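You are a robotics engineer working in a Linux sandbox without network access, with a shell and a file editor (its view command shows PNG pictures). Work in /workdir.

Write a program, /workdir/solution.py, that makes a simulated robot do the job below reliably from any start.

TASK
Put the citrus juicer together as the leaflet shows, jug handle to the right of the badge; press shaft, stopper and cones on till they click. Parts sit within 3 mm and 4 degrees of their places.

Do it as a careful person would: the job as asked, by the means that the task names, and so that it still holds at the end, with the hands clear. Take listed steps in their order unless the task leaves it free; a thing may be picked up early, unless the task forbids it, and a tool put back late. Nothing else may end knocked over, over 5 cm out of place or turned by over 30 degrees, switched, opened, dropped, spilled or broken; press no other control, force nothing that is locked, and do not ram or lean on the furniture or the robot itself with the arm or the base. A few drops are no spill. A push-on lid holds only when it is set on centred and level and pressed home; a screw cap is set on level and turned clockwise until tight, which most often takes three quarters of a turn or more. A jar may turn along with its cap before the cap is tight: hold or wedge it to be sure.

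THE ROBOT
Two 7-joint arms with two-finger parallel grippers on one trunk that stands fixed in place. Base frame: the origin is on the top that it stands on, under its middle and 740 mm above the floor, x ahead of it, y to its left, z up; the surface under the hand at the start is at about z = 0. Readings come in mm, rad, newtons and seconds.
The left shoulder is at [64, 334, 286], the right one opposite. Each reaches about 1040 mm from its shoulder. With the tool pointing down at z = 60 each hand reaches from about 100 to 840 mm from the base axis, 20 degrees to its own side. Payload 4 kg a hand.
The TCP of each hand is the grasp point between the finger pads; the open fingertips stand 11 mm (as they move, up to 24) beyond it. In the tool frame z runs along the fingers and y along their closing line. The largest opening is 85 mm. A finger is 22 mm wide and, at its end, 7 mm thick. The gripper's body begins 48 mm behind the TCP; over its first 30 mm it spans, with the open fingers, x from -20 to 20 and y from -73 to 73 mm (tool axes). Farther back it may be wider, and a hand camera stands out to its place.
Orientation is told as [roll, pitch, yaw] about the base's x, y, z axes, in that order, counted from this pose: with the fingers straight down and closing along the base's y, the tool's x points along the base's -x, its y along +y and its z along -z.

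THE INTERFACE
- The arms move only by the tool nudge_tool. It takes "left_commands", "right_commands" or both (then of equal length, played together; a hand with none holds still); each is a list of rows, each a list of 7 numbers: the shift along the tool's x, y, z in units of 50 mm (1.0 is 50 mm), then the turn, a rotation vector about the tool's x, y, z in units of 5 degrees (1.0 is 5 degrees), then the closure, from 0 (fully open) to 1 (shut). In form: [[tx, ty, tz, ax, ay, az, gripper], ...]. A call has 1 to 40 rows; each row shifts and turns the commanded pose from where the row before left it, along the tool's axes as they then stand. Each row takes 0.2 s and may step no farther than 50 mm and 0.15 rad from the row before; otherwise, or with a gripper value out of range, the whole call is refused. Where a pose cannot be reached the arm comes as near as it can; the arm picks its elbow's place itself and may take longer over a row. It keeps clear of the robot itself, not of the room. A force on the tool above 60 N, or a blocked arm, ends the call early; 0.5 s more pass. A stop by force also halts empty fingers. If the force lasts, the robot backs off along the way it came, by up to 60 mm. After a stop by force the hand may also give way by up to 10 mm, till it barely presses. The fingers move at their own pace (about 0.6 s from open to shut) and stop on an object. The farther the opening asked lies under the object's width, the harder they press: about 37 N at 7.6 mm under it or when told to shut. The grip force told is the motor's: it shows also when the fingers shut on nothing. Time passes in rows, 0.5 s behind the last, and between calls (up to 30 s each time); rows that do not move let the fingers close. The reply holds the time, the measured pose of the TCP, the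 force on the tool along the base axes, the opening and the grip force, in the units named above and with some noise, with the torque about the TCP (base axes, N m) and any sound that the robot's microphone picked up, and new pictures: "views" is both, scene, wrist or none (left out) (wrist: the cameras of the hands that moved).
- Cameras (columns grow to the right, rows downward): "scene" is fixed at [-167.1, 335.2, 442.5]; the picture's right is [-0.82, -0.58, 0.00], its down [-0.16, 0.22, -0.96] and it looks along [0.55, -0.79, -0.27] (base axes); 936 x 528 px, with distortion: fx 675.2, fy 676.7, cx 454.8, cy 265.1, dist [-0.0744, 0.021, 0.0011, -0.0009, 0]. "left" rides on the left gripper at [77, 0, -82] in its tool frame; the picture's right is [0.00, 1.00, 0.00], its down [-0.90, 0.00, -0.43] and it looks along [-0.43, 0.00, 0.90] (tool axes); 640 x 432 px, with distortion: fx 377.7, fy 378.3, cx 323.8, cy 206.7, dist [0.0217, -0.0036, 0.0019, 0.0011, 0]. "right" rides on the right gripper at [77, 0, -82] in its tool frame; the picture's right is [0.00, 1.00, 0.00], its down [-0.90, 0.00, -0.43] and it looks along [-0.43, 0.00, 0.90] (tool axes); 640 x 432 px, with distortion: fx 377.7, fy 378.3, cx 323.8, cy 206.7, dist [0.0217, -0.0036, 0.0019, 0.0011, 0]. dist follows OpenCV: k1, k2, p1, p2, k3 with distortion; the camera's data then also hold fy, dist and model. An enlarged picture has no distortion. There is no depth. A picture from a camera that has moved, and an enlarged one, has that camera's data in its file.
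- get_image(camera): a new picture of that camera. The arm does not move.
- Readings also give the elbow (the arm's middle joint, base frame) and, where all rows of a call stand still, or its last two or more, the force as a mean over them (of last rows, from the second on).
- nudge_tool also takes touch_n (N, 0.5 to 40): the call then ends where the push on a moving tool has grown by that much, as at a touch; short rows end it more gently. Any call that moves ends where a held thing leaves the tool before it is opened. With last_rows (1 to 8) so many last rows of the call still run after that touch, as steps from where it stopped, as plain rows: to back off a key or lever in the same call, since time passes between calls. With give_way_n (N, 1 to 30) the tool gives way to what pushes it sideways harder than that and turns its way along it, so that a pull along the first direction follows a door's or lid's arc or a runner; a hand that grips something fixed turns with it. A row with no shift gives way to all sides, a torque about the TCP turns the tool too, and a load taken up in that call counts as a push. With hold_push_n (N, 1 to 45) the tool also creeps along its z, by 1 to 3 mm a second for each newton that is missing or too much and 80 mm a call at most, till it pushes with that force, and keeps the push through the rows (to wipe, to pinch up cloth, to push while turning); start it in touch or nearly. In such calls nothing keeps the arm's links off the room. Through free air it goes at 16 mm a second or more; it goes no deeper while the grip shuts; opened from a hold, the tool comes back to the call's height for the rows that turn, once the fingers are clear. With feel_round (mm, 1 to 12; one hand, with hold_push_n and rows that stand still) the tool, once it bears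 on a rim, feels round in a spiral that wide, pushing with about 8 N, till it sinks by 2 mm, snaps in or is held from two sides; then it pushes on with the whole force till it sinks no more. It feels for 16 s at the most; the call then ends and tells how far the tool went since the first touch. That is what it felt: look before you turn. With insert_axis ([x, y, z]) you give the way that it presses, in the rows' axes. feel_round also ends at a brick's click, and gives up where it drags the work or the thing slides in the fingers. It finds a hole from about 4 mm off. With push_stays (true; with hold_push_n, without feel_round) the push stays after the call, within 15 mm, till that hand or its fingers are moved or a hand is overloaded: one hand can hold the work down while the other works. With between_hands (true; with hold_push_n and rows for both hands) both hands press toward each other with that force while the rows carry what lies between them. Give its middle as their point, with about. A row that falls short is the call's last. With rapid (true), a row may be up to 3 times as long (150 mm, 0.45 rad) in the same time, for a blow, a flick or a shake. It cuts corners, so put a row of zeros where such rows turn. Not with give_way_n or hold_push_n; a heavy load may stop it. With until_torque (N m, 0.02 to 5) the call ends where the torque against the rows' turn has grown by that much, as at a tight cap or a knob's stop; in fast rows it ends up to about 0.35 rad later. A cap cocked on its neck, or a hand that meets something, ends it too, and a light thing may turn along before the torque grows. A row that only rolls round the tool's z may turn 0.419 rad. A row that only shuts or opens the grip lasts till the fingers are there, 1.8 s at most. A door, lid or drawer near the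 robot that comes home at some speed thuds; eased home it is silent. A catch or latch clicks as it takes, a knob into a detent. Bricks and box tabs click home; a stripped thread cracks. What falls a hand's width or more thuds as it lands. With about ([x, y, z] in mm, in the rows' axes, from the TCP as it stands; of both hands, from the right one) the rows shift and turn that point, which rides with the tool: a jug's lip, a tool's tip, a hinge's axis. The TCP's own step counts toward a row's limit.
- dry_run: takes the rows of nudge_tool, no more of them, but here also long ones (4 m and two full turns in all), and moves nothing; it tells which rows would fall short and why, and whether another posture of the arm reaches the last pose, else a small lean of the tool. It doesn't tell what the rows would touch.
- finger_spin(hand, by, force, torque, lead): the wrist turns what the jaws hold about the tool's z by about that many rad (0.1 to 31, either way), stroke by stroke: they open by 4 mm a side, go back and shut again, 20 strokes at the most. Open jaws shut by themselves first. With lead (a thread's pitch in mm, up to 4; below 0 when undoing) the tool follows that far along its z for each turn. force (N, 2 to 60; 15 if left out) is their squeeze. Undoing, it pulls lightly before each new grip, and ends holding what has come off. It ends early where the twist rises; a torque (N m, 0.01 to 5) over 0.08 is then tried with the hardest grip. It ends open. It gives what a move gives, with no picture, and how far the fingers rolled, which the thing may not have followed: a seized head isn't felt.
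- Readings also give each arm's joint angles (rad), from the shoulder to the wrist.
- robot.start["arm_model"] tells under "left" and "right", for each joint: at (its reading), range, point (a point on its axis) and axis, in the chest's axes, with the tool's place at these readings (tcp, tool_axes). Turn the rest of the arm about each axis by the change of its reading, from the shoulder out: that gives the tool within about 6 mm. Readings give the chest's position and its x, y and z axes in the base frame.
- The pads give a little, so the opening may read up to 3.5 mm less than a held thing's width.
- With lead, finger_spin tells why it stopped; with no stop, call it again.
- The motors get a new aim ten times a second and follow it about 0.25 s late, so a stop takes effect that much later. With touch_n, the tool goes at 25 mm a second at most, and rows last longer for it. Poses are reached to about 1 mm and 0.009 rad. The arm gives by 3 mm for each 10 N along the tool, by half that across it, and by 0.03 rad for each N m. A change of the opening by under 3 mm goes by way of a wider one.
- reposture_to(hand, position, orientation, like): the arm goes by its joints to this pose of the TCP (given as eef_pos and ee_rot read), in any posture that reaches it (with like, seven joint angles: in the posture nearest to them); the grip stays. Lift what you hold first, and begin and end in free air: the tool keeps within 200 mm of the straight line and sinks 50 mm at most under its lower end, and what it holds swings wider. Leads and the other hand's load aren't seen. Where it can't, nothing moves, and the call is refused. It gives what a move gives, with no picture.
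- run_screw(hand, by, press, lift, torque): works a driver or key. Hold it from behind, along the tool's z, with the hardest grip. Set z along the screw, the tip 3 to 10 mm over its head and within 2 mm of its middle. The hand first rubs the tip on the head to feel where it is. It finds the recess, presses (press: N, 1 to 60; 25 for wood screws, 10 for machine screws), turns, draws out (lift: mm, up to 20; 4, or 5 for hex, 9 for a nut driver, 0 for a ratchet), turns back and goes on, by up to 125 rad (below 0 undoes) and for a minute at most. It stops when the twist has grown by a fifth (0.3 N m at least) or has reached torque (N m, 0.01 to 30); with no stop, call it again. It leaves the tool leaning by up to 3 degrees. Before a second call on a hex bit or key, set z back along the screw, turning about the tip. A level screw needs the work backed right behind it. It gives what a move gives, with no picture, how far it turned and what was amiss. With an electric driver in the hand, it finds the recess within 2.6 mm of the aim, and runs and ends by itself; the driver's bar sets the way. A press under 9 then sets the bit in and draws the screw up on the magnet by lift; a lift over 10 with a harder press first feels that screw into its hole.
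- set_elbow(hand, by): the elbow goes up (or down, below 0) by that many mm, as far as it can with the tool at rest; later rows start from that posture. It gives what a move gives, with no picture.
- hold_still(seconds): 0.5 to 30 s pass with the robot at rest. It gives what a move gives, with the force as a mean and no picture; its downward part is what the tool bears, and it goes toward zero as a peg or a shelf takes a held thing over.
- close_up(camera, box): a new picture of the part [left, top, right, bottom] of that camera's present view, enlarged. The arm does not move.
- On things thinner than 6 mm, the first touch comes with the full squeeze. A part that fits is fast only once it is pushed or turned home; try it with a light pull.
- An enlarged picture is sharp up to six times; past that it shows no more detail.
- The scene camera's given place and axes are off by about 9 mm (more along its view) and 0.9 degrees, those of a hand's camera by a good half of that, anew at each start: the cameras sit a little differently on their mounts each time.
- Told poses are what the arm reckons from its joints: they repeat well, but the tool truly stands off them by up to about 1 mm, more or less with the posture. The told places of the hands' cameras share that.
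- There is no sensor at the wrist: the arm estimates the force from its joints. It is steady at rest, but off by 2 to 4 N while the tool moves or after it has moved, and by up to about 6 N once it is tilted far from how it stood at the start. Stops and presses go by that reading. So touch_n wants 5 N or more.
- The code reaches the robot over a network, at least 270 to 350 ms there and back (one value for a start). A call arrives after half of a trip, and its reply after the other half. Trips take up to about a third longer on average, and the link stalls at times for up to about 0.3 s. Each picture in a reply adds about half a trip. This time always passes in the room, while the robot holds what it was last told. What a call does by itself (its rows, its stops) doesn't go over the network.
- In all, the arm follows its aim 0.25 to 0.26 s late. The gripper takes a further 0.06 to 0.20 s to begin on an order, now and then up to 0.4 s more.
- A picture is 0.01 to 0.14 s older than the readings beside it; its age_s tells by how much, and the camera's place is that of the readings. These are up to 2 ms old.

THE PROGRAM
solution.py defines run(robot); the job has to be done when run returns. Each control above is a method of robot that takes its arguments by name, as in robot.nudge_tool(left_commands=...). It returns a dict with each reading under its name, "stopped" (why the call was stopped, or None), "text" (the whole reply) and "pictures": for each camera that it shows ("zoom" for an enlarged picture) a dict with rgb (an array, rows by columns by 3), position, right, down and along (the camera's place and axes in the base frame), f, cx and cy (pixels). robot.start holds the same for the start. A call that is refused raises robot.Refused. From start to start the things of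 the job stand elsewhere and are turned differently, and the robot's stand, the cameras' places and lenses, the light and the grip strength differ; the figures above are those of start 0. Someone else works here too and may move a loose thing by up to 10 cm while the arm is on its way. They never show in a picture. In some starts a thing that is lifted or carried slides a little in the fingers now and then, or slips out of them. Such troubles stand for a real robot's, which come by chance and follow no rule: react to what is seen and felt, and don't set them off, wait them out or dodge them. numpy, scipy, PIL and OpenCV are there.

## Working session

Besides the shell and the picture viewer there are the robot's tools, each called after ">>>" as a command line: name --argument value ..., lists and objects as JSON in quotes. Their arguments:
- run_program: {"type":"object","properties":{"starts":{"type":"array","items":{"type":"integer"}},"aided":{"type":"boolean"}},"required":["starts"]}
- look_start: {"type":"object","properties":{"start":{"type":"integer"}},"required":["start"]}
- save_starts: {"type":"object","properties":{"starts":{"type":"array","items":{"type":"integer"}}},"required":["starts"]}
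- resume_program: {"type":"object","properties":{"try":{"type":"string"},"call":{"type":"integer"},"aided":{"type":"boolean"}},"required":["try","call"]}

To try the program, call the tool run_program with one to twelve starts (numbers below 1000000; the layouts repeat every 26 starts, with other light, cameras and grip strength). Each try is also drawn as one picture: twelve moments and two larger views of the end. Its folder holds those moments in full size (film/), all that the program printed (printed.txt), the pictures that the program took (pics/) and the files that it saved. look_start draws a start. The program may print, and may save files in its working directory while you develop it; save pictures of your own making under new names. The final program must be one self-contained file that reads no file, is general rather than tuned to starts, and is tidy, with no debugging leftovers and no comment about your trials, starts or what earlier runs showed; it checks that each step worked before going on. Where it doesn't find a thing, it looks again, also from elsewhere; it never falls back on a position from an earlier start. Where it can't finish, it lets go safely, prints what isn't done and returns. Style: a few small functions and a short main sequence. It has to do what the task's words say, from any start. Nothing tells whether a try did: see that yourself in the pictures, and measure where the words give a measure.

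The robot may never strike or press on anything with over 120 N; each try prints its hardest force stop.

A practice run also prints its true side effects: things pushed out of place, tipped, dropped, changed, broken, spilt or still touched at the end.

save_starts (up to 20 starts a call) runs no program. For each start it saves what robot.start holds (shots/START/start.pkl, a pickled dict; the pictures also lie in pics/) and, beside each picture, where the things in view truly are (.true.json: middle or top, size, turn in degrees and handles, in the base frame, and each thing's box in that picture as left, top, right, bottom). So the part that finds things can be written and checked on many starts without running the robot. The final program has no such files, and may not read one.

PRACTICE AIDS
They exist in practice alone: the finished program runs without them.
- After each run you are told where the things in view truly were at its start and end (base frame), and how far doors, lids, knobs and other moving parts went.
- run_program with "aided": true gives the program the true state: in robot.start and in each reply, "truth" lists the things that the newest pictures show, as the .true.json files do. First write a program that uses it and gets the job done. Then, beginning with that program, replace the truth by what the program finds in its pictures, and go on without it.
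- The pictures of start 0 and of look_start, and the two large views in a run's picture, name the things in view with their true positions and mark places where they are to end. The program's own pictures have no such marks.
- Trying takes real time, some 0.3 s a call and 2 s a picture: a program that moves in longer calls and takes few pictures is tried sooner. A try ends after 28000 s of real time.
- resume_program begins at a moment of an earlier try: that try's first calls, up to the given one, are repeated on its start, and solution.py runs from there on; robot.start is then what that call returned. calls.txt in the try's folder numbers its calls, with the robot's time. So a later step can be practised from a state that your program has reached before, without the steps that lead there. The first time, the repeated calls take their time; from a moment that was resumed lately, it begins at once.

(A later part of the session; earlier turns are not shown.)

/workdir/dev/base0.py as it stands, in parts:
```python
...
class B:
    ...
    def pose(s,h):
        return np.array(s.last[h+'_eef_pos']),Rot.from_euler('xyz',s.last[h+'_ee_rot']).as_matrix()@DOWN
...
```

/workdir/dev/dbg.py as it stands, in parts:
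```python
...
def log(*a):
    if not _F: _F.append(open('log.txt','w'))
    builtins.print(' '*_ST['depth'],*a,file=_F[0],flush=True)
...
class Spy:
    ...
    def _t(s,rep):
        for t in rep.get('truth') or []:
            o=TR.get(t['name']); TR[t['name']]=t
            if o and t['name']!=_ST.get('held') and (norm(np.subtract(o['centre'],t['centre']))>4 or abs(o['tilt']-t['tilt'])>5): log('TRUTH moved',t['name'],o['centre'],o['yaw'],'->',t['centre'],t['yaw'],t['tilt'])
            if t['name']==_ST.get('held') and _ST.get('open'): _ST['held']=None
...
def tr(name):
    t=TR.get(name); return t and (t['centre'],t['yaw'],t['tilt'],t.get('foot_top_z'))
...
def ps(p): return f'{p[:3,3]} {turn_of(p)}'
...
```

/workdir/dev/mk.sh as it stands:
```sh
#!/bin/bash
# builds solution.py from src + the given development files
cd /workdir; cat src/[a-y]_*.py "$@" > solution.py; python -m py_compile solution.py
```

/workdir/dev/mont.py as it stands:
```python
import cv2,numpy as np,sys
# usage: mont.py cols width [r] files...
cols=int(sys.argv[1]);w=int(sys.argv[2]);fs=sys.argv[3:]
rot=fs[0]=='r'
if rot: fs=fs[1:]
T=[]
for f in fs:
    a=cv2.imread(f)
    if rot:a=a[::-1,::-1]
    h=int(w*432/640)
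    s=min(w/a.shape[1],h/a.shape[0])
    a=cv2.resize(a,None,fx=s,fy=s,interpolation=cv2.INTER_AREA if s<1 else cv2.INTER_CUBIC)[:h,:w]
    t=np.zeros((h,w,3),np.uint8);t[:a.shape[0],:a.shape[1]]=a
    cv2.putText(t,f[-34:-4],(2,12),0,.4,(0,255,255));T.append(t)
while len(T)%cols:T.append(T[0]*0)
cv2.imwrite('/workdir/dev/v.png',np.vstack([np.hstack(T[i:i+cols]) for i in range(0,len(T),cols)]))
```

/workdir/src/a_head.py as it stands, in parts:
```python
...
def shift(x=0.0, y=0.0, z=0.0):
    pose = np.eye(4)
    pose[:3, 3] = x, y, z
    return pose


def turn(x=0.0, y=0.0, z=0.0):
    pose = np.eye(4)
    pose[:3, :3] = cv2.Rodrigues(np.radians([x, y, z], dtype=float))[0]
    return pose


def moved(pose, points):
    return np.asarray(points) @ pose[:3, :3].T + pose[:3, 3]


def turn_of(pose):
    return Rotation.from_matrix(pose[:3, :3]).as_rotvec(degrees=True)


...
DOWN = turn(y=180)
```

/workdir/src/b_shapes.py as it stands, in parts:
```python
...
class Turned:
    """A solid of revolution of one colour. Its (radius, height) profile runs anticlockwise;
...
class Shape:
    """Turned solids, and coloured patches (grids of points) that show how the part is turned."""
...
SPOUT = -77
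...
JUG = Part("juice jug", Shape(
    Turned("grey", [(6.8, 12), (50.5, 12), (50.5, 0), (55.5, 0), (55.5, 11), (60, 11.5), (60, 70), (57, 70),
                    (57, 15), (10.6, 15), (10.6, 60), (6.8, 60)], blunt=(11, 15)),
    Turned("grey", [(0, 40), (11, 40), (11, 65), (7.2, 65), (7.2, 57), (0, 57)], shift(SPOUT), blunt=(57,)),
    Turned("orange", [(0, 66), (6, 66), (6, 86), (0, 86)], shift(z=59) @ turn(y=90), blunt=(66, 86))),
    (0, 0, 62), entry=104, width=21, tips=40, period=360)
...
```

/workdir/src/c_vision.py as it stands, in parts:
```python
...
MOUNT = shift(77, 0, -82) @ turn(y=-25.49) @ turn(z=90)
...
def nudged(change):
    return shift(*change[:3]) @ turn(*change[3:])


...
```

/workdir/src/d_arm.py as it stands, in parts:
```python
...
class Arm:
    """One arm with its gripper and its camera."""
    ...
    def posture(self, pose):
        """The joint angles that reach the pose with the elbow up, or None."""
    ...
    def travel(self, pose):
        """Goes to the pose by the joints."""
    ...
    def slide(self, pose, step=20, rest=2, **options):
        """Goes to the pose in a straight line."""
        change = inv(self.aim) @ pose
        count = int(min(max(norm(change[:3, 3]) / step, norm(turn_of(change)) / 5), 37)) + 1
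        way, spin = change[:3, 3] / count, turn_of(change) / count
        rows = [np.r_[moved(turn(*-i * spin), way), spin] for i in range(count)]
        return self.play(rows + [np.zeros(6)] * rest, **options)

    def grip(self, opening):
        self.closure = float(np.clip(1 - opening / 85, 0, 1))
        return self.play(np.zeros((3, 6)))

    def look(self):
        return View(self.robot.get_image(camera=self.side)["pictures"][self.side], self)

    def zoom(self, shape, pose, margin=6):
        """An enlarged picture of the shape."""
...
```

>>> run_program --starts '[1,11]' --aided true

```text
start 1: the program ran to its end; ended at 239 s after 106 calls; force stops 0; side effects: cj jug is still touched; cj bung is still touched; picture: runs/014_start1/film.png
truly, at the start (base frame, mm): juicer base middle [273.0, -177.0, 35.0], turned -115.0 degrees; juice jug middle [217.0, -454.0, 35.0], turned 96.0 degrees; fine juice sieve middle [250.0, 20.0, 14.0], turned 144.0 degrees; pulp strainer middle [457.0, 195.0, 17.0], turned -139.0 degrees; pulp wiper middle [434.0, -170.0, 8.0], turned -83.0 degrees; dust cover middle [438.0, -377.0, 37.0], turned -106.0 degrees; drive shaft middle [305.0, 211.0, 52.0], turned 130.0 degrees; spout stopper middle [461.0, 79.0, 11.0], turned 13.0 degrees; small reamer cone middle [423.0, -30.0, 20.0], turned -81.0 degrees; large reamer cone middle [479.0, -534.0, 27.0], turned -24.0 degrees; juicer leaflet middle [629.0, -160.0, 133.0], turned -90.0 degrees; press spindle middle [325.0, 335.0, 31.0], turned -90.0 degrees; spindle holder middle [325.0, 335.0, 15.0], turned -90.0 degrees
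truly, at the end (base frame, mm): juicer base middle [273.0, -177.0, 35.0], turned -115.0 degrees; juice jug middle [272.0, -180.0, 101.0], turned -109.0 degrees; fine juice sieve middle [250.0, 20.0, 14.0], turned 144.0 degrees; pulp strainer middle [457.0, 195.0, 17.0], turned -139.0 degrees; pulp wiper middle [434.0, -170.0, 8.0], turned -83.0 degrees; dust cover middle [438.0, -377.0, 37.0], turned -106.0 degrees; drive shaft middle [274.0, -174.0, 116.0], turned 141.0 degrees; spout stopper middle [301.0, -99.0, 126.0], turned 42.0 degrees; small reamer cone middle [423.0, -30.0, 20.0], turned -81.0 degrees; large reamer cone middle [479.0, -534.0, 27.0], turned -24.0 degrees; juicer leaflet middle [629.0, -160.0, 133.0], turned -90.0 degrees; press spindle middle [325.0, 335.0, 31.0], turned -90.0 degrees
#65 the juice jug is not where it was
#67 the juice jug has moved
#106 the spout stopper does not go home
#106 CRASH Setback('the spout stopper does not go home')
#106 BAD ['shaft 3.7 0 4', 'jug 4.8 6 4']

start 11: the program ran to its end; ended at 223 s after 99 calls; force stops 0; side effects: cj bung is still touched; picture: runs/014_start11/film.png
truly, at the start (base frame, mm): juicer base middle [309.0, -164.0, 35.0], turned -89.0 degrees; juice jug middle [322.0, -566.0, 35.0], turned -7.0 degrees; fine juice sieve middle [181.0, 12.0, 14.0], turned 52.0 degrees; pulp strainer middle [442.0, 56.0, 17.0], turned -108.0 degrees; pulp wiper middle [488.0, -214.0, 8.0], turned 107.0 degrees; dust cover middle [305.0, -391.0, 37.0], turned 151.0 degrees; drive shaft middle [330.0, 115.0, 52.0], turned 8.0 degrees; spout stopper middle [463.0, -385.0, 11.0], turned 68.0 degrees; small reamer cone middle [406.0, 195.0, 20.0], turned 41.0 degrees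; large reamer cone middle [560.0, -489.0, 27.0], turned 9.0 degrees; juicer leaflet middle [630.0, -175.0, 133.0], turned -90.0 degrees; press spindle middle [325.0, 335.0, 31.0], turned -90.0 degrees; spindle holder middle [325.0, 335.0, 15.0], turned -90.0 degrees; wooden leg middle [300.0, 420.0, 30.0], turned -90.0 degrees
truly, at the end (base frame, mm): juicer base middle [309.0, -164.0, 35.0], turned -89.0 degrees; juice jug middle [310.0, -171.0, 98.0], turned -87.0 degrees; fine juice sieve middle [181.0, 12.0, 14.0], turned 52.0 degrees; pulp strainer middle [442.0, 56.0, 17.0], turned -108.0 degrees; pulp wiper middle [488.0, -214.0, 8.0], turned 107.0 degrees; dust cover middle [305.0, -391.0, 37.0], turned 151.0 degrees; drive shaft middle [309.0, -164.0, 114.0], turned -38.0 degrees; spout stopper middle [306.0, -87.0, 127.0], turned 140.0 degrees; small reamer cone middle [406.0, 195.0, 20.0], turned 41.0 degrees; large reamer cone middle [560.0, -489.0, 27.0], turned 9.0 degrees; juicer leaflet middle [630.0, -175.0, 133.0], turned -90.0 degrees; wooden leg middle [300.0, 540.0, 30.0], turned -90.0 degrees; press spindle middle [325.0, 335.0, 31.0], turned -90.0 degrees; wooden leg middle [300.0, 480.0, 30.0], turned -90.0 degrees; pasta press base middle [320.0, 670.0, 48.0], turned -90.0 degrees; spindle holder middle [325.0, 335.0, 15.0], turned -90.0 degrees
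#99 the spout stopper does not go home
#99 CRASH Setback('the spout stopper does not go home')
#99 BAD ['stopper 4.3 0 1', 'sieve 247.8 0 0']
```

```bash
cd /workdir && sed -n '/add_part drive/,$p' runs/014_start1/log.txt | cut -c1-215 | sed 's/  */ /g' | head -150
```

```text
 > add_part drive shaft
 plan right tilt 0 r 591 stopover None (0.4s)
 > pick drive shaft right
 #39 t106 rep r [306.2, 207.4, 258.0] [ 0.2 -0.2 -64.4] F [1.0, -0.7, 0.1] w 85.2 0.0 
 search v40 drive shaft [303. 212.] 0.79 err 2 (0.0s)
 fit v41 drive shaft [303.4 212.2 0. ] d [-0.4 0.2 0. ] [0. 0. 0.] sup 0.99 e 0.76 before [-1.2 1. 0. ] t0.0/0 after [-1.6 1.2 0. ] t0.0/0 (0.0s)
 #42 t110 nud r [306.1, 207.5, 258.1] [ 0.2 -0.2 -64.4] F [1.4, 0.1, 0.4] w 24.0 0.0 
 #43 t116 nud r [303.3, 212.5, 142.9] [ -0.3 0.3 -64.9] F [1.4, -0.2, 1.1] w 24.0 0.2 {'touch_n': 12} 
 fit v44 drive shaft [303.5 211.4 0. ] d [0.1 0. 0. ] [0. 0. 0.] sup 0.97 e 0.80 before [-1.6 0.4 0. ] t0.0/0 after [-1.5 0.4 0. ] t0.0/0 (0.0s)
 #45 t119 nud r [303.6, 212.3, 98.0] [ -0.3 0.3 -64.9] F [0.1, -0.4, -0.7] w 24.0 0.1 {'touch_n': 10} 
 #46 t121 nud r [303.6, 212.4, 98.2] [ -0.3 0.3 -64.9] F [0.8, -0.1, -0.9] w 11.5 39.5 
 fit v47 drive shaft [303.8 211.3 0. ] d [ 0.3 -0.9 0. ] [0. 0. 0.] sup 0.90 e 0.69 before [-1.5 1.2 0. ] t0.0/0 after [-1.2 0.3 0. ] t0.0/0 (0.0s)
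 > check_hold right
 fit v48 drive shaft [303.1 212.5 -0.4] d [-0.7 1.1 -0.4] [0.8 0.6 0. ] sup 0.98 e 0.79 before [-1.2 0.3 0. ] t0.0/0 after [-1.3 0.7 -0.4] t1.1/0 (0.0s)
 #49 t124 nud r [303.7, 212.2, 138.1] [ -0.3 0.3 -64.9] F [1.7, 0.5, -3.9] w 11.5 39.7 
 > insert right
 #50 t128 rep r [271.0, -174.2, 192.7] [ -0.3 0.2 -54.9] F [1.0, 0.5, 1.8] w 11.5 39.6 
 > check_hold right
 fit v51 drive shaft [ 270.9 -174.8 93.8] d [-0.4 0.7 -0.7] [0.6 0.6 0.1] sup 0.99 e 0.83 before [-0.6 0.7 0.5] t0.1/0 after [-0.5 0.9 -0.2] t0.7/0 (0.0s)
 #52 t130 nud r [271.4, -174.7, 176.2] [ -0.2 0.7 -54.3] F [0.7, -0.5, -0.1] w 11.5 39.9 
 #53 t132 nud r [272.1, -175.3, 161.0] [ -0.1 0.5 -54.3] F [0.6, -0.2, -0.8] w 11.5 39.8 {'touch_n': 8} ['heard: snap', 'stopped in row 8 (right hand): TOUCH']
 > release right
 #54 t134 nud r [272.0, -175.2, 161.0] [ -0.2 0.5 -54.3] F [-0.2, -1.8, -1.4] w 11.5 40.1 
 #55 t135 nud r [271.6, -174.4, 160.7] [ -0.2 0.5 -54.3] F [-0.5, -0.9, -0.2] w 24.5 0.0 
 #56 t138 nud r [271.7, -175.1, 206.4] [ -0.2 0.5 -54.3] F [-0.1, 1.0, -0.3] w 24.5 0.1 
 > look_at_juicer right
 #57 t140 rep r [276.1, -179.3, 302.7] [ 0.2 -0.2 -43.8] F [1.0, -1.3, -0.9] w 24.5 0.0 
 fit v59 juicer base [ 271.6 -175.1 0. ] d [-0.3 -0.3 0. ] [ 0. 0. -0.8] sup 0.84 e 0.82 before [-1.2 1.6 0. ] y5.3 t0.0/0 after [-1.4 1.9 0. ] y4.5 t0.0/0 (0.1s)
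 fit v59 drive shaft [ 271.4 -174.9 61. ] d [-0.2 0.6 -1. ] [0.7 0.4 0. ] sup 0.98 e 0.84 before [-1.2 1.6 0. ] t0.0/0 after [-1.1 1.6 -1. ] t0.8/0 (0.1s)
 > add_part juice jug
 plan right tilt 12 r 203 stopover None (0.3s)
 > pick juice jug right
 #60 t147 rep r [245.3, -481.6, 222.4] [ 0. -12.1 140.7] F [0.1, 0.9, -0.2] w 24.5 0.0 
 search v61 juice jug [ 219. -460.] 0.66 err 6 | [ 225. -538.] 0.11 err 84 (0.1s)
 facing 94.4 0.86 T ([217.0, -454.0, 35.0], 96.0, 0, [0.0, 70.0]) (0.0s)
 fit v62 juice jug [ 218.8 -459.4 0. ] d [-0.1 0.2 0. ] [ 0. 0. -0.4] sup 0.87 e 0.69 before [1.6 0.4 0. ] y-1.6 t0.0/0 after [1.4 0.3 0. ] y-2.0 t0.0/0 (0.1s)
 #63 t150 nud r [245.4, -481.5, 222.4] [ 0. -12. 140.7] F [-0.4, 0.2, 0.2] w 33.2 0.1 
 TRUTH moved juice jug [217.0, -454.0, 35.0] 96.0 -> [185.0, -530.0, 35.0] 92.0 0
 #64 t156 nud r [229.0, -466.8, 109.4] [ 0.1 -12.3 139.1] F [0.7, -0.2, 0.6] w 33.2 0.0 {'touch_n': 12} 
 fit v65 juice jug [ 209.5 -468.5 0. ] d [-0. 0.3 0. ] [0. 0. 0.5] sup 0.23 e 0.10 before [24.4 67.3 0. ] y2.0 t0.0/0 after [24.1 67.2 0. ] y2.5 t0.0/0 (0.1s)
 PRINT the juice jug is not where it was
 plan right tilt 12 r 205 stopover None (0.2s)
 > pick juice jug right
 #66 t160 rep r [246.5, -482.1, 222.3] [ 0.2 -12. 141. ] F [1.0, 0.0, -1.0] w 33.2 0.2 
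 search v67 juice jug [ 186. -535.] 0.67 err 5 | [ 159. -491.5] 0.04 err 46 (0.1s)
 facing 90.1 1.00 T ([185.0, -530.0, 35.0], 92.0, 0, [0.0, 70.0]) (0.0s)
 PRINT the juice jug has moved
 plan right tilt 0 r 241 stopover None (0.2s)
 > pick juice jug right
 #68 t162 rep r [186.0, -535.4, 224.2] [ 0.1 -0.2 111.6] F [-0.1, 0.0, -0.3] w 33.2 0.1 
 search v69 juice jug [ 186. -536.5] 0.54 err 7 | [ 189. -613.] 0.16 err 83 (0.1s)
 facing 91.8 0.93 T ([185.0, -530.0, 35.0], 92.0, 0, [0.0, 70.0]) (0.0s)
 fit v70 juice jug [ 186.2 -536.4 0. ] d [ 0.1 -0.2 0. ] [0. 0. 0.2] sup 0.96 e 0.81 before [ 0.8 -0.8 0. ] y-0.2 t0.0/0 after [ 1. -0.7 0. ] y-0.1 t0.0/0 (0.1s)
 #71 t165 nud r [186.2, -535.2, 224.2] [ 0.1 -0.2 111.7] F [0.3, -0.2, -0.3] w 33.2 0.1 
 #72 t171 nud r [186.7, -535.7, 108.5] [ 0.2 0.1 113.2] F [-0.2, -0.8, 1.1] w 33.2 0.1 {'touch_n': 12} 
 fit v73 juice jug [ 186. -536.2 0. ] d [0.2 0.2 0. ] [0. 0. 0.1] sup 0.93 e 0.79 before [ 1. -0.7 0. ] y-0.1 t0.0/0 after [ 0.8 -0.5 0. ] y-0.0 t0.0/0 (0.1s)
 #74 t175 nud r [186.7, -535.9, 64.5] [ 0.2 0.2 113.7] F [0.8, -0.9, 0.8] w 33.2 0.1 {'touch_n': 10} 
 #75 t176 nud r [186.7, -536.0, 64.6] [ 0.3 0.2 113.7] F [-0.1, -1.2, 1.8] w 20.8 40.0 
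 fit v76 juice jug [ 186.6 -536. 0. ] d [0.1 0.1 0. ] [0. 0. 0.1] sup 0.80 e 0.63 before [ 0.6 -0.5 0. ] y-0.0 t0.0/0 after [ 0.4 -0.4 0. ] y0.1 t0.0/0 (0.1s)
 > check_hold right
 fit v77 juice jug [ 186.8 -536.1 1. ] d [-0.1 -0.2 1. ] [-0.2 0.1 0.2] sup 0.87 e 0.63 before [ 0.4 -0.4 0. ] y0.1 t0.0/0 after [ 0.4 -0.4 1. ] y0.3 t0.2/0 (0.1s)
 #78 t180 nud r [186.4, -535.7, 105.3] [ 0.2 0.2 113.7] F [1.4, 0.5, -2.4] w 20.8 39.8 
 > insert right
 #79 t183 rep r [186.8, -536.5, 269.8] [ 0.1 0. 113.3] F [1.5, 0.6, -0.8] w 20.8 39.9 
 #80 t188 rep r [271.5, -174.8, 269.7] [ 0. 0.2 -89. ] F [0.5, 0.3, -2.1] w 20.8 39.9 
 #81 t189 rep r [271.2, -175.0, 255.6] [ 0. 0.2 -89. ] F [-1.0, 0.2, -1.3] w 20.8 39.9 
 > check_hold right
 fit v82 juice jug [ 271. -175. 191.3] d [ 0.1 -0.1 0.3] [-0. -0.1 0.1] sup 0.92 e 0.59 before [0.2 1.7 0. ] y0.4 t0.2/0 after [0.2 1.7 0.3] y0.5 t0.3/0 (0.1s)
 #83 t191 nud r [271.9, -174.5, 238.8] [ 0.5 0.4 -88.5] F [-1.1, 0.4, -0.2] w 20.8 40.4 
 #84 t199 nud r [272.6, -174.8, 126.7] [ 0.3 0.3 -88.5] F [0.1, 0.7, 0.1] w 20.8 40.0 {'touch_n': 8} ['stopped in row 37 (right hand): TOUCH']
 > release right
 #85 t201 nud r [272.7, -174.8, 126.7] [ 0.2 0.3 -88.5] F [0.1, 1.2, -0.7] w 20.8 39.6 
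 #86 t202 nud r [272.6, -174.8, 126.7] [ 0.7 0.5 -88.5] F [2.6, 0.7, 1.5] w 33.2 0.0 
 #87 t205 nud r [272.3, -174.9, 172.3] [ 0.7 0.5 -88.5] F [-0.8, 0.7, 0.1] w 33.2 0.0 
 > look_at_juicer right
 #88 t207 rep r [273.8, -180.1, 302.6] [ -0.1 0. -63.7] F [0.5, -0.7, -0.4] w 33.2 0.0 
 fit v90 juicer base [ 271.8 -174.2 0. ] d [0.6 0.5 0. ] [0. 0. 0.4] sup 0.84 e 0.72 before [-1.4 3.4 0. ] y4.5 t0.0/0 after [-1.2 2.8 0. ] y4.9 t0.0/0 (0.1s)
 fit v90 juice jug [ 271.4 -173.6 63.2] d [-1.3 -0.7 1.2] [-0.6 0.2 0.3] sup 0.93 e 0.74 before [-1.4 0.6 0. ] y-0.5 t0.0/0 after [-1.3 1.8 1.1] y-0.1 t0.6/0 (0.1s)
 > add_part spout stopper
 plan right tilt 0 r 570 stopover None (0.5s)
 > pick spout stopper right
 #91 t212 rep r [458.7, 77.6, 175.6] [ 0.1 -0.2 -94.1] F [2.0, -0.8, 0.7] w 33.2 0.1 
 search v92 spout stopper [459. 81.5] 0.91 err 3 | [475.5 156.5] 0.18 err 79 (0.0s)
 fit v93 spout stopper [459.9 81.3 0. ] d [ 0.1 -0.2 0. ] [0. 0. 0.] sup 1.00 e 0.85 before [-1.2 2.5 0. ] t0.0/0 after [-1.1 2.3 0. ] t0.0/0 (0.0s)
 #94 t215 nud r [458.6, 77.1, 175.8] [ 0.1 -0.1 -94.7] F [0.1, -0.5, 0.8] w 34.5 0.0 
 #95 t221 nud r [459.5, 81.5, 60.6] [ -0.1 0.3 -94.7] F [-0.2, 0.2, 1.6] w 34.5 0.0 {'touch_n': 12} 
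 fit v96 spout stopper [459.9 80.1 0. ] d [0.1 0.3 0. ] [0. 0. 0.] sup 1.00 e 0.85 before [-1.1 0.8 0. ] t0.0/0 after [-1.1 1.1 0. ] t0.0/0 (0.0s)
 #97 t224 nud r [458.4, 80.3, 34.0] [ -0.1 0.3 -94.7] F [0.5, -1.5, -0.1] w 34.5 0.0 {'touch_n': 10} 
 #98 t226 nud r [458.4, 80.4, 34.1] [ -0.1 0.3 -94.7] F [1.1, -2.2, 0.0] w 21.2 39.8 
 fit v99 spout stopper [458.3 79.8 0. ] d [-0.2 -0.4 0. ] [0. 0. 0.] sup 1.00 e 0.70 before [-0.6 1.1 0. ] t0.0/0 after [-0.7 0.8 0. ] t0.0/0 (0.0s)
 > check_hold right
 fit v100 spout stopper [458.3 79.4 -0.4] d [ 0. -0.4 -0.4] [-0.2 -0.2 -0. ] sup 1.00 e 0.71 before [-0.7 0.8 -0. ] t0.0/0 after [-0.8 0.4 -0.4] t0.3/0 (0.0s)
 #101 t229 nud r [459.0, 80.7, 73.8] [ -0.1 0.3 -94.7] F [-0.4, 0.0, -0.8] w 21.2 39.9 
 > insert right
 #102 t232 rep r [297.5, -101.4, 186.2] [ -0.1 0.4 -65. ] F [0.3, 0.7, 0.3] w 21.2 39.8 
 > check_hold right
 fit v103 spout stopper [ 297.9 -102.3 151.9] d [ 0.1 -0.4 -0.2] [-0.5 -0.1 0. ] sup 1.00 e 0.72 before [-0.3 0. 0.1] t0.1/0 after [-0.2 -0.2 -0.1] t0.5/0 (0.0s)
 #104 t234 nud r [298.5, -101.1, 169.0] [ -0.1 0.4 -64.5] F [1.4, -0.8, 0.3] w 21.2 39.3 
 #105 t236 nud r [298.4, -101.6, 154.7] [ -0.3 0.3 -64.6] F [-0.8, -3.5, -1.1] w 21.2 39.6 {'touch_n': 8} ['heard: pop', 'stopped in row 8 (right hand): TOUCH']
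 #106 t238 nud r [300.4, -97.3, 149.1] [ -0.2 0.2 -64.6] F [-2.3, 0.4, 25.1] w 21.2 39.8 {'hold_push_n': 25} ['heard: snap']
 PRINT the spout stopper does not go home
 Traceback (most recent call last):
 File "solution.py", line 1114, in run
 try: _run(Spy(robot))
 ~~~~^^^^^^^^^^^^
 File "solution.py", line 1030, in run
 add_part(bench, part)
 ~~~~~~~~^^^^^^^^^^^^^
 File "solution.py", line 1089, in g
 try: r=f(*a,**k)
 ~^^^^^^^^
 File "solution.py", line 1014, in add_part
 seat = insert(bench, arm)
 File "solution.py", line 1089, in g
 try: r=f(*a,**k)
 ~^^^^^^^^
 File "solution.py", line 991, in insert
 raise Setback(f"the {part.name} does not go home")
<run_path>.Setback: the spout stopper does not go home

 PRINT CRASH Setback('the spout stopper does not go home')
 cpu 19
 END drive shaft [-3.1 -0.4 2. ] 0 4
 END juice jug [-2.6 0.4 4. ] 6.0 4
 END spout stopper [-5.5 -7.6 -5. ] 0 1
 END fine juice sieve [-168.8 -104.1 -118.5] 0 0
 END pulp strainer [-414.9 9.5 -126.9] 0 0
 END pulp wiper [ -74.4 143. -130. ] 32.0 0
 END small reamer cone [-196.6 73.8 -146.8] 0 0
 END large reamer cone [ 236.5 337.6 -149. ] 0 0
 END dust cover [ 111.5 234.1 -154.5] 0 0
 PRINT BAD ['shaft 3.7 0 4', 'jug 4.8 6 4']
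```

```bash
cd /workdir && cat > dev/lg.sh <<'E'
#!/bin/bash
# lg.sh run from-regex [lines]
sed -n "/$2/,\$p" /workdir/runs/$1/log.txt | head -${3:-40} | sed 's/  */ /g; s/\[ /[/g; s/ \]/]/g; s/ t0.0\/0//g; s/ ([0-9.]*s)$//; s/ before .* after/ err/; s/stopped in row//; s/(right hand)//;s/(left hand)//' | cut -c1-200
E
chmod +x dev/lg.sh; dev/lg.sh 014_start11 'add_part spout' 24 | tail -8; dev/lg.sh 014_start11 'find_badge' 6; dev/lg.sh 014_start1 'find_badge' 6; grep -h fit_mount runs/014*/log.txt; python dev/mont.py 3 520 runs/014_start1/v037.png runs/014_start1/v038.png runs/014_start1/v103.png runs/014_start1/v090.png  runs/014_start11/v096.png runs/014_start11/v083.png
```

```text
 TRUTH moved wooden leg [300.0, 540.0, 30.0] -90.0 -> [300.0, 480.0, 30.0] -90.0 0
 #88 t205 nud r [462.6, -385.8, 60.6] [0.1 0. 12.5] F [-0.2, -0.2, -0.2] w 34.1 0.1 {'touch_n': 12} 
 TRUTH moved wooden leg [300.0, 480.0, 30.0] -90.0 -> [300.0, 540.0, 30.0] -90.0 0
 TRUTH moved wooden leg [300.0, 540.0, 30.0] -90.0 -> [300.0, 480.0, 30.0] -90.0 0
 fit v89 spout stopper [463.2 -385.3 0.] d [-0.1 0.2 0.] [0. 0. 0.] sup 1.00 e 0.86 err [0.2 -0.3 0.]
 TRUTH moved wooden leg [300.0, 480.0, 30.0] -90.0 -> [300.0, 540.0, 30.0] -90.0 0
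 TRUTH moved wooden leg [300.0, 540.0, 30.0] -90.0 -> [300.0, 480.0, 30.0] -90.0 0
 #90 t208 nud r [463.1, -385.9, 33.6] [0.1 0. 12.5] F [0.5, 0.1, 0.0] w 34.1 0.0 {'touch_n': 10} 
 > find_badge
 TRUTH moved wooden leg [300.0, 480.0, 30.0] -90.0 -> [300.0, 540.0, 30.0] -90.0 0
 TRUTH moved wooden leg [300.0, 540.0, 30.0] -90.0 -> [300.0, 480.0, 30.0] -90.0 0
 #36 t99 rep r [262.3, -161.3, 238.8] [-0.2 -0.1 -2.3] F [0.0, -0.5, -0.7] w 85.3 0.0 
 TRUTH moved wooden leg [300.0, 480.0, 30.0] -90.0 -> [300.0, 540.0, 30.0] -90.0 0
 TRUTH moved wooden leg [300.0, 540.0, 30.0] -90.0 -> [300.0, 480.0, 30.0] -90.0 0
 > find_badge
 #36 t100 rep r [226.8, -161.5, 238.6] [-0.2 -0.1 -17.7] F [1.5, 0.4, -0.4] w 85.2 0.0 
 facing -108.9 0.71 T ([273.0, -177.0, 35.0], -115.0, 0, [0.0, 70.0])
 fit v38 juicer base [271.8 -175.4 0.] d [0.3 0.4 0.] [0. 0. -0.8] sup 0.86 e 0.84 err [-1.2 1.6 0.] y5.3
 > add_part drive shaft
 plan right tilt 0 r 591 stopover None
  fit_mount right juicer base 7 views res 0.48 [3.7 1.3 4.3] [-0.06, -0.35, 0.19] (0.1s)
  fit_mount right juicer base 7 views res 0.36 [2.7 0.6 2.8] [0.23, -0.02, 0.05] (0.1s)[ WARN:0@0.033] global loadsave.cpp:275 findDecoder imread_('runs/014_start11/v096.png'): can't open/read file: check file path/integrity
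Traceback (most recent call last):
  File "/workdir/dev/mont.py", line 11, in <module>
    s=min(w/a.shape[1],h/a.shape[0])
            ^^^^^^^
AttributeError: 'NoneType' object has no attribute 'shape'
```

View /workdir/dev/v.png

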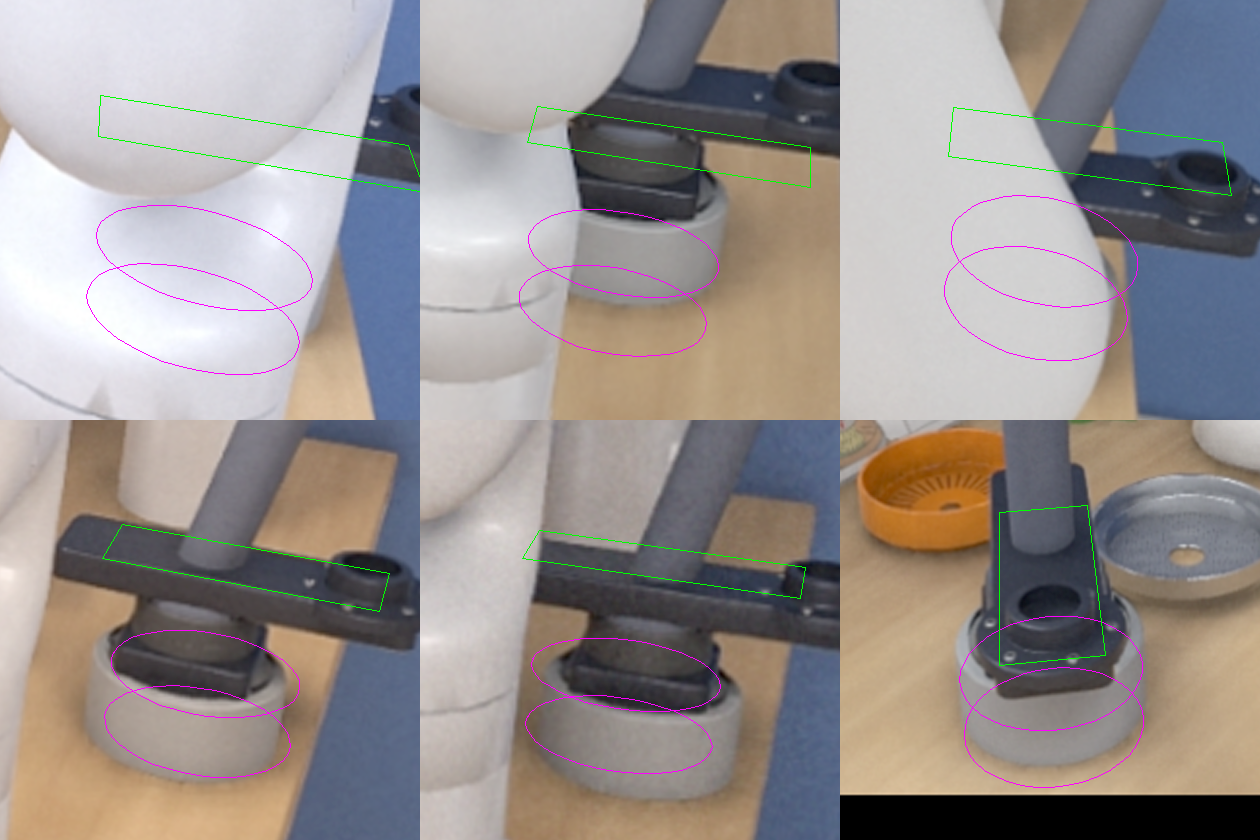

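```bash
cd /workdir && sed -i "s#log.txt | head#log.txt | grep -v -e 'wooden leg' -e 'thumb nut' | head#" dev/lg.sh && sed -i "s/            if o and t\['name'\]!=_ST.get('held')/            if o and t['name'] not in('wooden leg','thumb nut') and t['name']!=_ST.get('held')/" dev/dbg.py; dev/lg.sh 014_start11 'add_part spout' 24 | tail -8; python dev/mont.py 3 440 runs/014_start1/v038.png runs/014_start1/v090.png runs/014_start1/v103.png
```

```text
 #95 t215 rep r [463.6, -386.0, 180.4] [0.1 0. 12.4] F [0.0, 0.6, -0.2] w 22.1 38.1 
 #96 t218 rep r [305.6, -88.0, 185.7] [0.1 0. 85.6] F [-0.8, 0.0, 0.8] w 22.1 37.5 
 > check_hold right
 fit v97 spout stopper [305.9 -87. 151.7] d [0.4 -0.3 -0.5] [-1.3 -0.3 -0.] sup 1.00 e 0.67 err [-0.3 1. -0.3] t1.2/1
 #98 t220 nud r [305.4, -88.7, 168.5] [0.2 0. 85.5] F [0.2, -0.1, 0.7] w 22.1 37.5 
 #99 t223 nud r [305.8, -87.5, 149.3] [0.3 0. 85.5] F [0.1, -0.4, 0.4] w 22.1 37.8 {'touch_n': 8} ['heard: snap', ' 8 : TOUCH']
 PRINT the spout stopper does not go home
 Traceback (most recent call last):
```

View /workdir/dev/v.png

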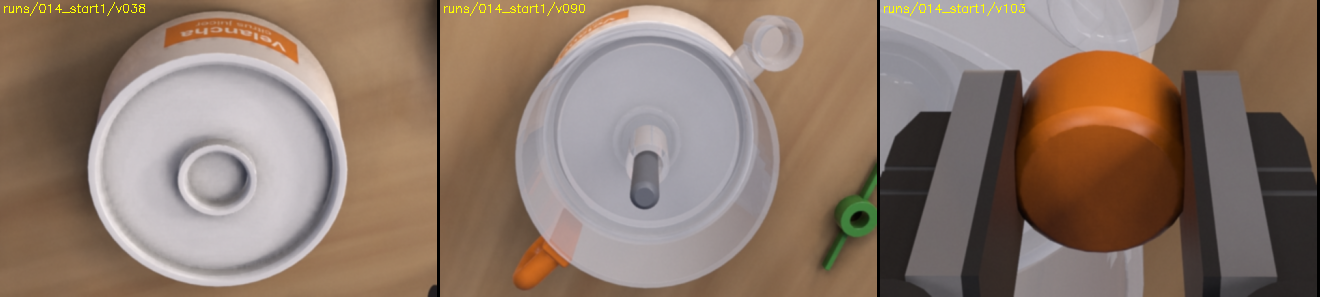

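```bash
cd /workdir && sed -n 103,108p runs/014_start1/calls.txt | cut -c1-150; cat > dev/e3.py <<'E'

def _run(robot):
    a=Arm(robot,'right'); a.mount=MOUNT@nudged([3.7,1.3,4.3,-.06,-.35,.19]); a.closure=1
    def T(): a.look(); log('   T',tr('drive shaft'),tr('juice jug'),tr('spout stopper'))
    T(); a.slide(shift(z=60)@a.aim); T()
    # stopper back on the table
    P=shift(430,60,80)@turn(z=-65)@DOWN; a.travel(shift(z=130)@P); a.travel(P); a.slide(shift(z=-52)@P,step=3,rest=0,touch_n=7); a.grip(40); a.slide(shift(z=150)@P); a.grip(0)
    S=shift(272.5,-176,166+24)@turn(z=-54)@DOWN
    a.travel(shift(z=30)@S); T(); a.slide(shift(z=-8)@S,step=2,rest=0,touch_n=8); a.slide(shift(z=30)@S); T()
    # creep test
    for tgt in (S@turn(z=40),shift(150,-40,-50)@S,shift(40,250,-20)@S@turn(z=-90)):
        a.travel(shift(z=40)@tgt)
        for h in (30,26,22,18,14,10):
            err=(shift(z=h+(10 if h==30 else 4))@tgt)@inv(a.pose); a.slide(shift(z=-(10 if h==30 else 4))@err@a.aim,rest=0)
            log('   E',ps(inv(shift(z=h)@tgt)@a.pose))
        a.slide(shift(z=-8)@a.aim,step=2,rest=0,touch_n=8); log('   E',ps(inv(shift(z=2)@tgt)@a.pose))
        a.travel(shift(z=90)@tgt)
    # lateral pushes at the shaft's top
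    a.grip(30); G=shift(z=-15)@S; a.travel(shift(z=40)@G); a.slide(G); a.grip(0)
    for d in (1,2,3,4,5,6,7,0): a.slide(G@shift(0,d),rest=1)
    T(); a.slide(shift(z=-5)@G,step=1,rest=0,touch_n=8); a.grip(85); a.slide(shift(z=80)@G); T()
    J=shift(272,-176,63)@turn(z=-110); sp=Shape(JUG.shape.solids[1])
    for yaw,tilt in ((-20,50),(160,-10),(70+180,0),(0,35)):
        P=shift(*moved(J,(SPOUT,0,55)))@turn(z=yaw)@DOWN@turn(y=-tilt)@shift(-20,0,-90)
        if a.posture(P) is None: continue
        a.travel(shift(z=100)@P); a.travel(P); a.zoom(sp,J,15); a.zoom(JUG.shape,J,15); a.travel(shift(z=100)@P)
E
cat dev/dbg.py dev/e3.py > /tmp/x.py; dev/mk.sh /tmp/x.py
```

```text
103 232.1 s close_up
104 233.7 s nudge_tool
105 236.0 s nudge_tool
106 238.4 s nudge_tool
```

>>> resume_program --try "014_start1" --call 105 --aided true

```text
start 1: the program ran to its end; ended at 331 s after 58 calls; force stops 0; side effects: none; picture: runs/015_start1/film.png
truly, at the start (base frame, mm): juicer base middle [273.0, -177.0, 35.0], turned -115.0 degrees; juice jug middle [217.0, -454.0, 35.0], turned 96.0 degrees; fine juice sieve middle [250.0, 20.0, 14.0], turned 144.0 degrees; pulp strainer middle [457.0, 195.0, 17.0], turned -139.0 degrees; pulp wiper middle [434.0, -170.0, 8.0], turned -83.0 degrees; dust cover middle [438.0, -377.0, 37.0], turned -106.0 degrees; drive shaft middle [305.0, 211.0, 52.0], turned 130.0 degrees; spout stopper middle [461.0, 79.0, 11.0], turned 13.0 degrees; small reamer cone middle [423.0, -30.0, 20.0], turned -81.0 degrees; large reamer cone middle [479.0, -534.0, 27.0], turned -24.0 degrees; juicer leaflet middle [629.0, -160.0, 133.0], turned -90.0 degrees; press spindle middle [325.0, 335.0, 31.0], turned -90.0 degrees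; spindle holder middle [325.0, 335.0, 15.0], turned -90.0 degrees
truly, at the end (base frame, mm): juicer base middle [273.0, -177.0, 35.0], turned -115.0 degrees; juice jug middle [267.0, -180.0, 102.0], turned -114.0 degrees; fine juice sieve middle [250.0, 20.0, 14.0], turned 144.0 degrees; pulp strainer middle [457.0, 195.0, 17.0], turned -139.0 degrees; pulp wiper middle [434.0, -170.0, 8.0], turned -83.0 degrees; dust cover middle [438.0, -377.0, 37.0], turned -106.0 degrees; drive shaft middle [271.0, -176.0, 121.0], turned 120.0 degrees; spout stopper middle [431.0, 59.0, 11.0], turned 41.0 degrees; small reamer cone middle [423.0, -30.0, 20.0], turned -81.0 degrees; large reamer cone middle [479.0, -534.0, 27.0], turned -24.0 degrees; juicer leaflet middle [629.0, -160.0, 133.0], turned -90.0 degrees
#58 CRASH ValueError('need at least one array to concatenate')
#58 BAD ['shaft 7.3 0 6', 'jug 6.5 1 6']
```

```bash
cd /workdir && d=$(ls -t runs | head -1); echo $d; dev/lg.sh $d . 140 | grep -v -e ' rep r.*[0-9] $' | awk '/^ E/{printf "%s",$0; e=1; prev=""; next} {if(prev)print (e?"\n":"") prev; if(prev)e=0; prev=$0} END{print prev}' | cut -c1-330
```

```text
015_start1
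 T ([273.0, -177.0, 114.0], 141.0, 0, [62.0, 166.0]) ([272.0, -182.0, 99.0], -109.0, 1, [62.0, 135.0]) ([299.0, -102.0, 131.0], 42.0, 0, [120.0, 142.0])
 TRUTH moved juice jug [272.0, -182.0, 99.0] -109.0 -> [272.0, -176.0, 102.0] -113.0 6
 TRUTH moved drive shaft [273.0, -177.0, 114.0] 141.0 -> [274.0, -171.0, 122.0] 122.0 6
 TRUTH moved spout stopper [299.0, -102.0, 131.0] 42.0 -> [299.0, -102.0, 192.0] 42.0 0
 #2 t238 nud r [298.3, -101.2, 214.9] [-0.1 0.4 -64.5] F [-0.3, -1.8, -0.3] w 21.2 39.7 
 T ([274.0, -171.0, 122.0], 122.0, 6, [68.0, 176.0]) ([272.0, -176.0, 102.0], -113.0, 6, [56.0, 149.0]) ([299.0, -102.0, 192.0], 42.0, 0, [180.0, 203.0])
 TRUTH moved spout stopper [299.0, -102.0, 192.0] 42.0 -> [431.0, 59.0, 186.0] 41.0 1
 TRUTH moved spout stopper [431.0, 59.0, 186.0] 41.0 -> [430.0, 59.0, 57.0] 41.0 1
 TRUTH moved spout stopper [430.0, 59.0, 57.0] 41.0 -> [431.0, 59.0, 11.0] 41.0 0
 #6 t248 nud r [430.0, 60.1, 34.0] [0. 0.3 -65.] F [1.8, -0.3, 0.3] w 21.2 39.5 {'touch_n': 7} [' 18 : TOUCH']
 #7 t250 nud r [430.0, 60.1, 34.0] [0. 0.2 -65.] F [1.8, -0.6, -0.1] w 40.0 0.1 
 #8 t253 nud r [430.5, 59.6, 229.8] [0. 0.3 -65.] F [-0.4, 0.0, 0.8] w 40.0 0.0 
 #9 t255 nud r [430.5, 59.7, 229.7] [0. 0.3 -65.] F [0.8, 0.5, 0.8] w 0.0 31.2 
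 T ([274.0, -171.0, 122.0], 122.0, 6, [68.0, 176.0]) ([272.0, -176.0, 102.0], -113.0, 6, [56.0, 149.0]) ([431.0, 59.0, 11.0], 41.0, 0, [0.0, 22.0])
 #12 t263 nud r [272.8, -175.7, 197.8] [0.1 0. -54.] F [0.6, 0.0, -0.1] w 0.0 31.6 {'touch_n': 8} [' 15 : TOUCH']
 #13 t264 nud r [272.2, -176.5, 220.1] [-0.2 0.1 -53.9] F [2.4, 1.3, -2.2] w 0.0 30.9 
 T ([274.0, -172.0, 122.0], 122.0, 6, [68.0, 176.0]) ([272.0, -176.0, 102.0], -113.0, 6, [56.0, 149.0]) ([431.0, 59.0, 11.0], 41.0, 0, [0.0, 22.0])
 E [-0. -0.2 0.1] [-0.2 -0.2 -0.2] E [-0.2 0. -0.1] [0.1 0.3 0.4] E [-0. -0.1 0.] [-0.1 -0.2 -0.1] E [0.2 -0.1 0.1] [-0.1 -0.2 -0.1] E [-0.4 0.7 -0.1] [0.1 0.3 -0.1] E [0.4 0.2 0.3] [-0.1 -0.2 0.4] E [0.9 0.2 -5.6] [-0.1 -0.2 0.4] E [-0. -0.1 -0.] [0.1 0. 0.1] E [0.8 0.4 0.7] [-0. -0. -0.4] E [-0.9 0.5 0.2] [0. -0. 0.1] E [0.6 -
 #42 t306 nud r [312.7, 74.6, 259.8] [0. 0.1 36.] F [2.3, 0.4, -0.5] w 30.0 0.0 
 #44 t313 nud r [271.9, -175.9, 174.7] [0. -0.1 -54.] F [1.4, 1.5, 1.0] w 30.0 0.0 
 TRUTH moved juice jug [272.0, -176.0, 102.0] -114.0 -> [268.0, -179.0, 102.0] -113.0 4
 #45 t314 nud r [272.1, -175.8, 175.1] [0.1 -0.1 -54.] F [0.4, 0.6, 0.7] w 12.0 39.5 
 #46 t315 nud r [272.8, -175.6, 175.1] [-0.1 0. -54.] F [-0.8, -1.1, 0.3] w 12.0 39.6 
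 #47 t317 nud r [273.8, -175.2, 175.2] [-0.1 0. -54.] F [-0.9, -1.4, 1.5] w 12.0 39.5 
 #48 t318 nud r [274.3, -174.8, 175.3] [-0.3 0. -53.9] F [-0.7, -2.2, 4.1] w 12.0 39.9 
 #49 t319 nud r [275.1, -174.0, 175.4] [-0.5 -0.1 -53.9] F [-1.6, -1.9, 4.9] w 12.0 39.5 
 #50 t320 nud r [275.4, -173.6, 175.5] [-0.6 -0.2 -53.9] F [-2.8, -4.2, 4.5] w 12.0 39.3 
 #51 t322 nud r [275.8, -173.5, 175.3] [-0.7 -0.2 -53.9] F [-4.1, -5.7, 5.4] w 12.0 39.9 
 #52 t323 nud r [276.6, -173.1, 175.4] [-0.9 -0.2 -53.9] F [-4.9, -4.7, 3.5] w 12.0 39.7 
 TRUTH moved juice jug [270.0, -178.0, 104.0] -113.0 -> [267.0, -180.0, 102.0] -114.0 4
 TRUTH moved drive shaft [274.0, -172.0, 122.0] 120.0 -> [270.0, -175.0, 122.0] 120.0 4
 #53 t324 nud r [272.3, -176.1, 174.7] [-0.1 0. -54.] F [-1.1, 0.3, 1.8] w 12.0 39.4 
 T ([270.0, -175.0, 122.0], 120.0, 4, [68.0, 175.0]) ([267.0, -180.0, 102.0], -114.0, 4, [60.0, 144.0]) ([431.0, 59.0, 11.0], 41.0, 0, [0.0, 22.0])
 #55 t326 nud r [272.4, -176.2, 174.7] [-0.2 0. -54.] F [-0.2, -0.7, 1.1] w 12.0 39.7 {'touch_n': 8} [' 5 : TOUCH']
 #56 t328 nud r [272.5, -176.1, 174.6] [-0.2 0. -54.] F [-0.3, 0.0, -0.1] w 85.2 0.1 
 #57 t331 nud r [272.9, -175.9, 254.9] [-0.2 0.1 -53.9] F [0.2, 0.3, 0.6] w 85.2 0.0 
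 T ([271.0, -176.0, 121.0], 120.0, 6, [68.0, 175.0]) ([267.0, -180.0, 102.0], -114.0, 6, [57.0, 147.0]) ([431.0, 59.0, 11.0], 41.0, 0, [0.0, 22.0])
 Traceback (most recent call last):
 File "solution.py", line 1114, in run
 try: _run(Spy(robot))
 ~~~~^^^^^^^^^^^^
 File "solution.py", line 1148, in _run
 J=shift(272,-176,63)@turn(z=-110); sp=Shape(JUG.shape.solids[1])
 ~~~~~^^^^^^^^^^^^^^^^^^^^^
 File "solution.py", line 125, in __init__
 self.core = self if centred == solids and not patches else Shape(*centred)
 ~~~~~^^^^^^^^^^
 File "solution.py", line 127, in __init__
 self.hull = np.vstack(self.pieces)
 ~~~~~~~~~^^^^^^^^^^^^^
 return _nx.concatenate(arrs, 0, dtype=dtype, casting=casting)
 ~~~~~~~~~~~~~~~^^^^^^^^^^^^^^^^^^^^^^^^^^^^^^^^^^^^^^^
ValueError: need at least one array to concatenate
 PRINT CRASH ValueError('need at least one array to concatenate')
 END drive shaft [-0.1 -2.2 7.] 0 6 END juice jug [-0.4 -4.2 5.] 1.0 6 END spout stopper [-203.7 43.5 -120.] 0 0 END fine juice sieve [-168.8 -104.1 -118.5] 0 0 END pulp strainer [-414.9 9.5 -126.9] 0 0 END pulp wiper [-74.4 143. -130.] 32.0 0 END small reamer cone [-196.6 73.8 -146.8] 0 0 END large reamer cone [236.5 337.6 -149
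```

```bash
cd /workdir && cat > dev/e3.py <<'E'

def _run(robot):
    a=Arm(robot,'right'); a.mount=MOUNT@nudged([2.7,.6,2.8,.23,-.02,.05]); a.grip(85); f=open('e.txt','w')
    J=shift(309,-164,63)@turn(z=-87); sp=Shape(Turned('grey',[(0,40),(11,40),(11,65),(0,65)]))
    for yaw,tilt in ((0,50),(180,-50),(180,-10),(-90,0),(-90,30),(0,35)):
        P=shift(*moved(J,(SPOUT,0,55)))@turn(z=yaw)@DOWN@turn(y=-tilt)@shift(-20,0,-100)
        if a.posture(P) is None or a.posture(shift(z=100)@P) is None: continue
        a.travel(shift(z=100)@P); a.travel(P); a.zoom(sp,J@shift(SPOUT),15); a.zoom(JUG.shape,J,15); a.travel(shift(z=100)@P)
    def E(P): d=a.pose@inv(P); print_(' (%.1f %.1f %.1f|%.1f %.1f)'%(*(a.pose[:3,3]-P[:3,3]),*turn_of(d)[:2]),end='',file=f)
    print_=builtins.print
    for tgt in (shift(330,-330,200)@DOWN,shift(300,50,170)@DOWN):
        for mode in ('plain','plain','touch','touch','long','long','rep','rep'):
            print_('\n',mode,end='',file=f)
            a.travel(shift(20,30,100)@tgt); P=shift(z=40)@tgt; a.travel(P); a.aim=P; E(P)
            for h in (20,0) if mode=='long' else (30,20,15,10,5,0):
                P=shift(z=h)@tgt
                if mode=='rep': a.travel(P)
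                else: a.slide(P,step=3,rest=0,**({} if mode=='plain' else {'touch_n':8}))
                a.aim=P; E(P)
    f.close()
E
cat dev/dbg.py dev/e3.py > /tmp/x.py; dev/mk.sh /tmp/x.py; grep -n -A3 'look_at_juicer' runs/014_start11/log.txt | grep rep | cut -c1-60
```

```text
185-   #58 t137 rep r [311.7, -169.5, 302.3] [  0.    0.2 -6
263-   #81 t192 rep r [310.3, -158.4, 303.3] [ 0.2  0.  73.8
```

>>> resume_program --try "014_start11" --call 81 --aided true

```text
start 11: the program ran to its end; ended at 207 s after 3 calls; force stops 0; side effects: none; picture: runs/016_start11/film.png
truly, at the start (base frame, mm): juicer base middle [309.0, -164.0, 35.0], turned -89.0 degrees; juice jug middle [322.0, -566.0, 35.0], turned -7.0 degrees; fine juice sieve middle [181.0, 12.0, 14.0], turned 52.0 degrees; pulp strainer middle [442.0, 56.0, 17.0], turned -108.0 degrees; pulp wiper middle [488.0, -214.0, 8.0], turned 107.0 degrees; dust cover middle [305.0, -391.0, 37.0], turned 151.0 degrees; drive shaft middle [330.0, 115.0, 52.0], turned 8.0 degrees; spout stopper middle [463.0, -385.0, 11.0], turned 68.0 degrees; small reamer cone middle [406.0, 195.0, 20.0], turned 41.0 degrees; large reamer cone middle [560.0, -489.0, 27.0], turned 9.0 degrees; juicer leaflet middle [630.0, -175.0, 133.0], turned -90.0 degrees; press spindle middle [325.0, 335.0, 31.0], turned -90.0 degrees; spindle holder middle [325.0, 335.0, 15.0], turned -90.0 degrees; wooden leg middle [300.0, 420.0, 30.0], turned -90.0 degrees
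truly, at the end (base frame, mm): juicer base middle [309.0, -164.0, 35.0], turned -89.0 degrees; juice jug middle [310.0, -171.0, 97.0], turned -87.0 degrees; fine juice sieve middle [181.0, 12.0, 14.0], turned 52.0 degrees; pulp strainer middle [442.0, 56.0, 17.0], turned -108.0 degrees; pulp wiper middle [488.0, -214.0, 8.0], turned 107.0 degrees; dust cover middle [305.0, -391.0, 37.0], turned 151.0 degrees; drive shaft middle [309.0, -164.0, 114.0], turned -38.0 degrees; spout stopper middle [463.0, -385.0, 11.0], turned 68.0 degrees; small reamer cone middle [406.0, 195.0, 20.0], turned 41.0 degrees; large reamer cone middle [560.0, -489.0, 27.0], turned 9.0 degrees; juicer leaflet middle [630.0, -175.0, 133.0], turned -90.0 degrees; wooden leg middle [300.0, 540.0, 30.0], turned -90.0 degrees; wooden leg middle [300.0, 480.0, 30.0], turned -90.0 degrees; pasta press base middle [320.0, 670.0, 48.0], turned -90.0 degrees; thumb nut middle [235.0, 480.0, 7.0], turned -90.0 degrees
#3 CRASH KeyError('right')
#3 BAD ['stopper 356.8 0 0', 'sieve 247.8 0 0']
```

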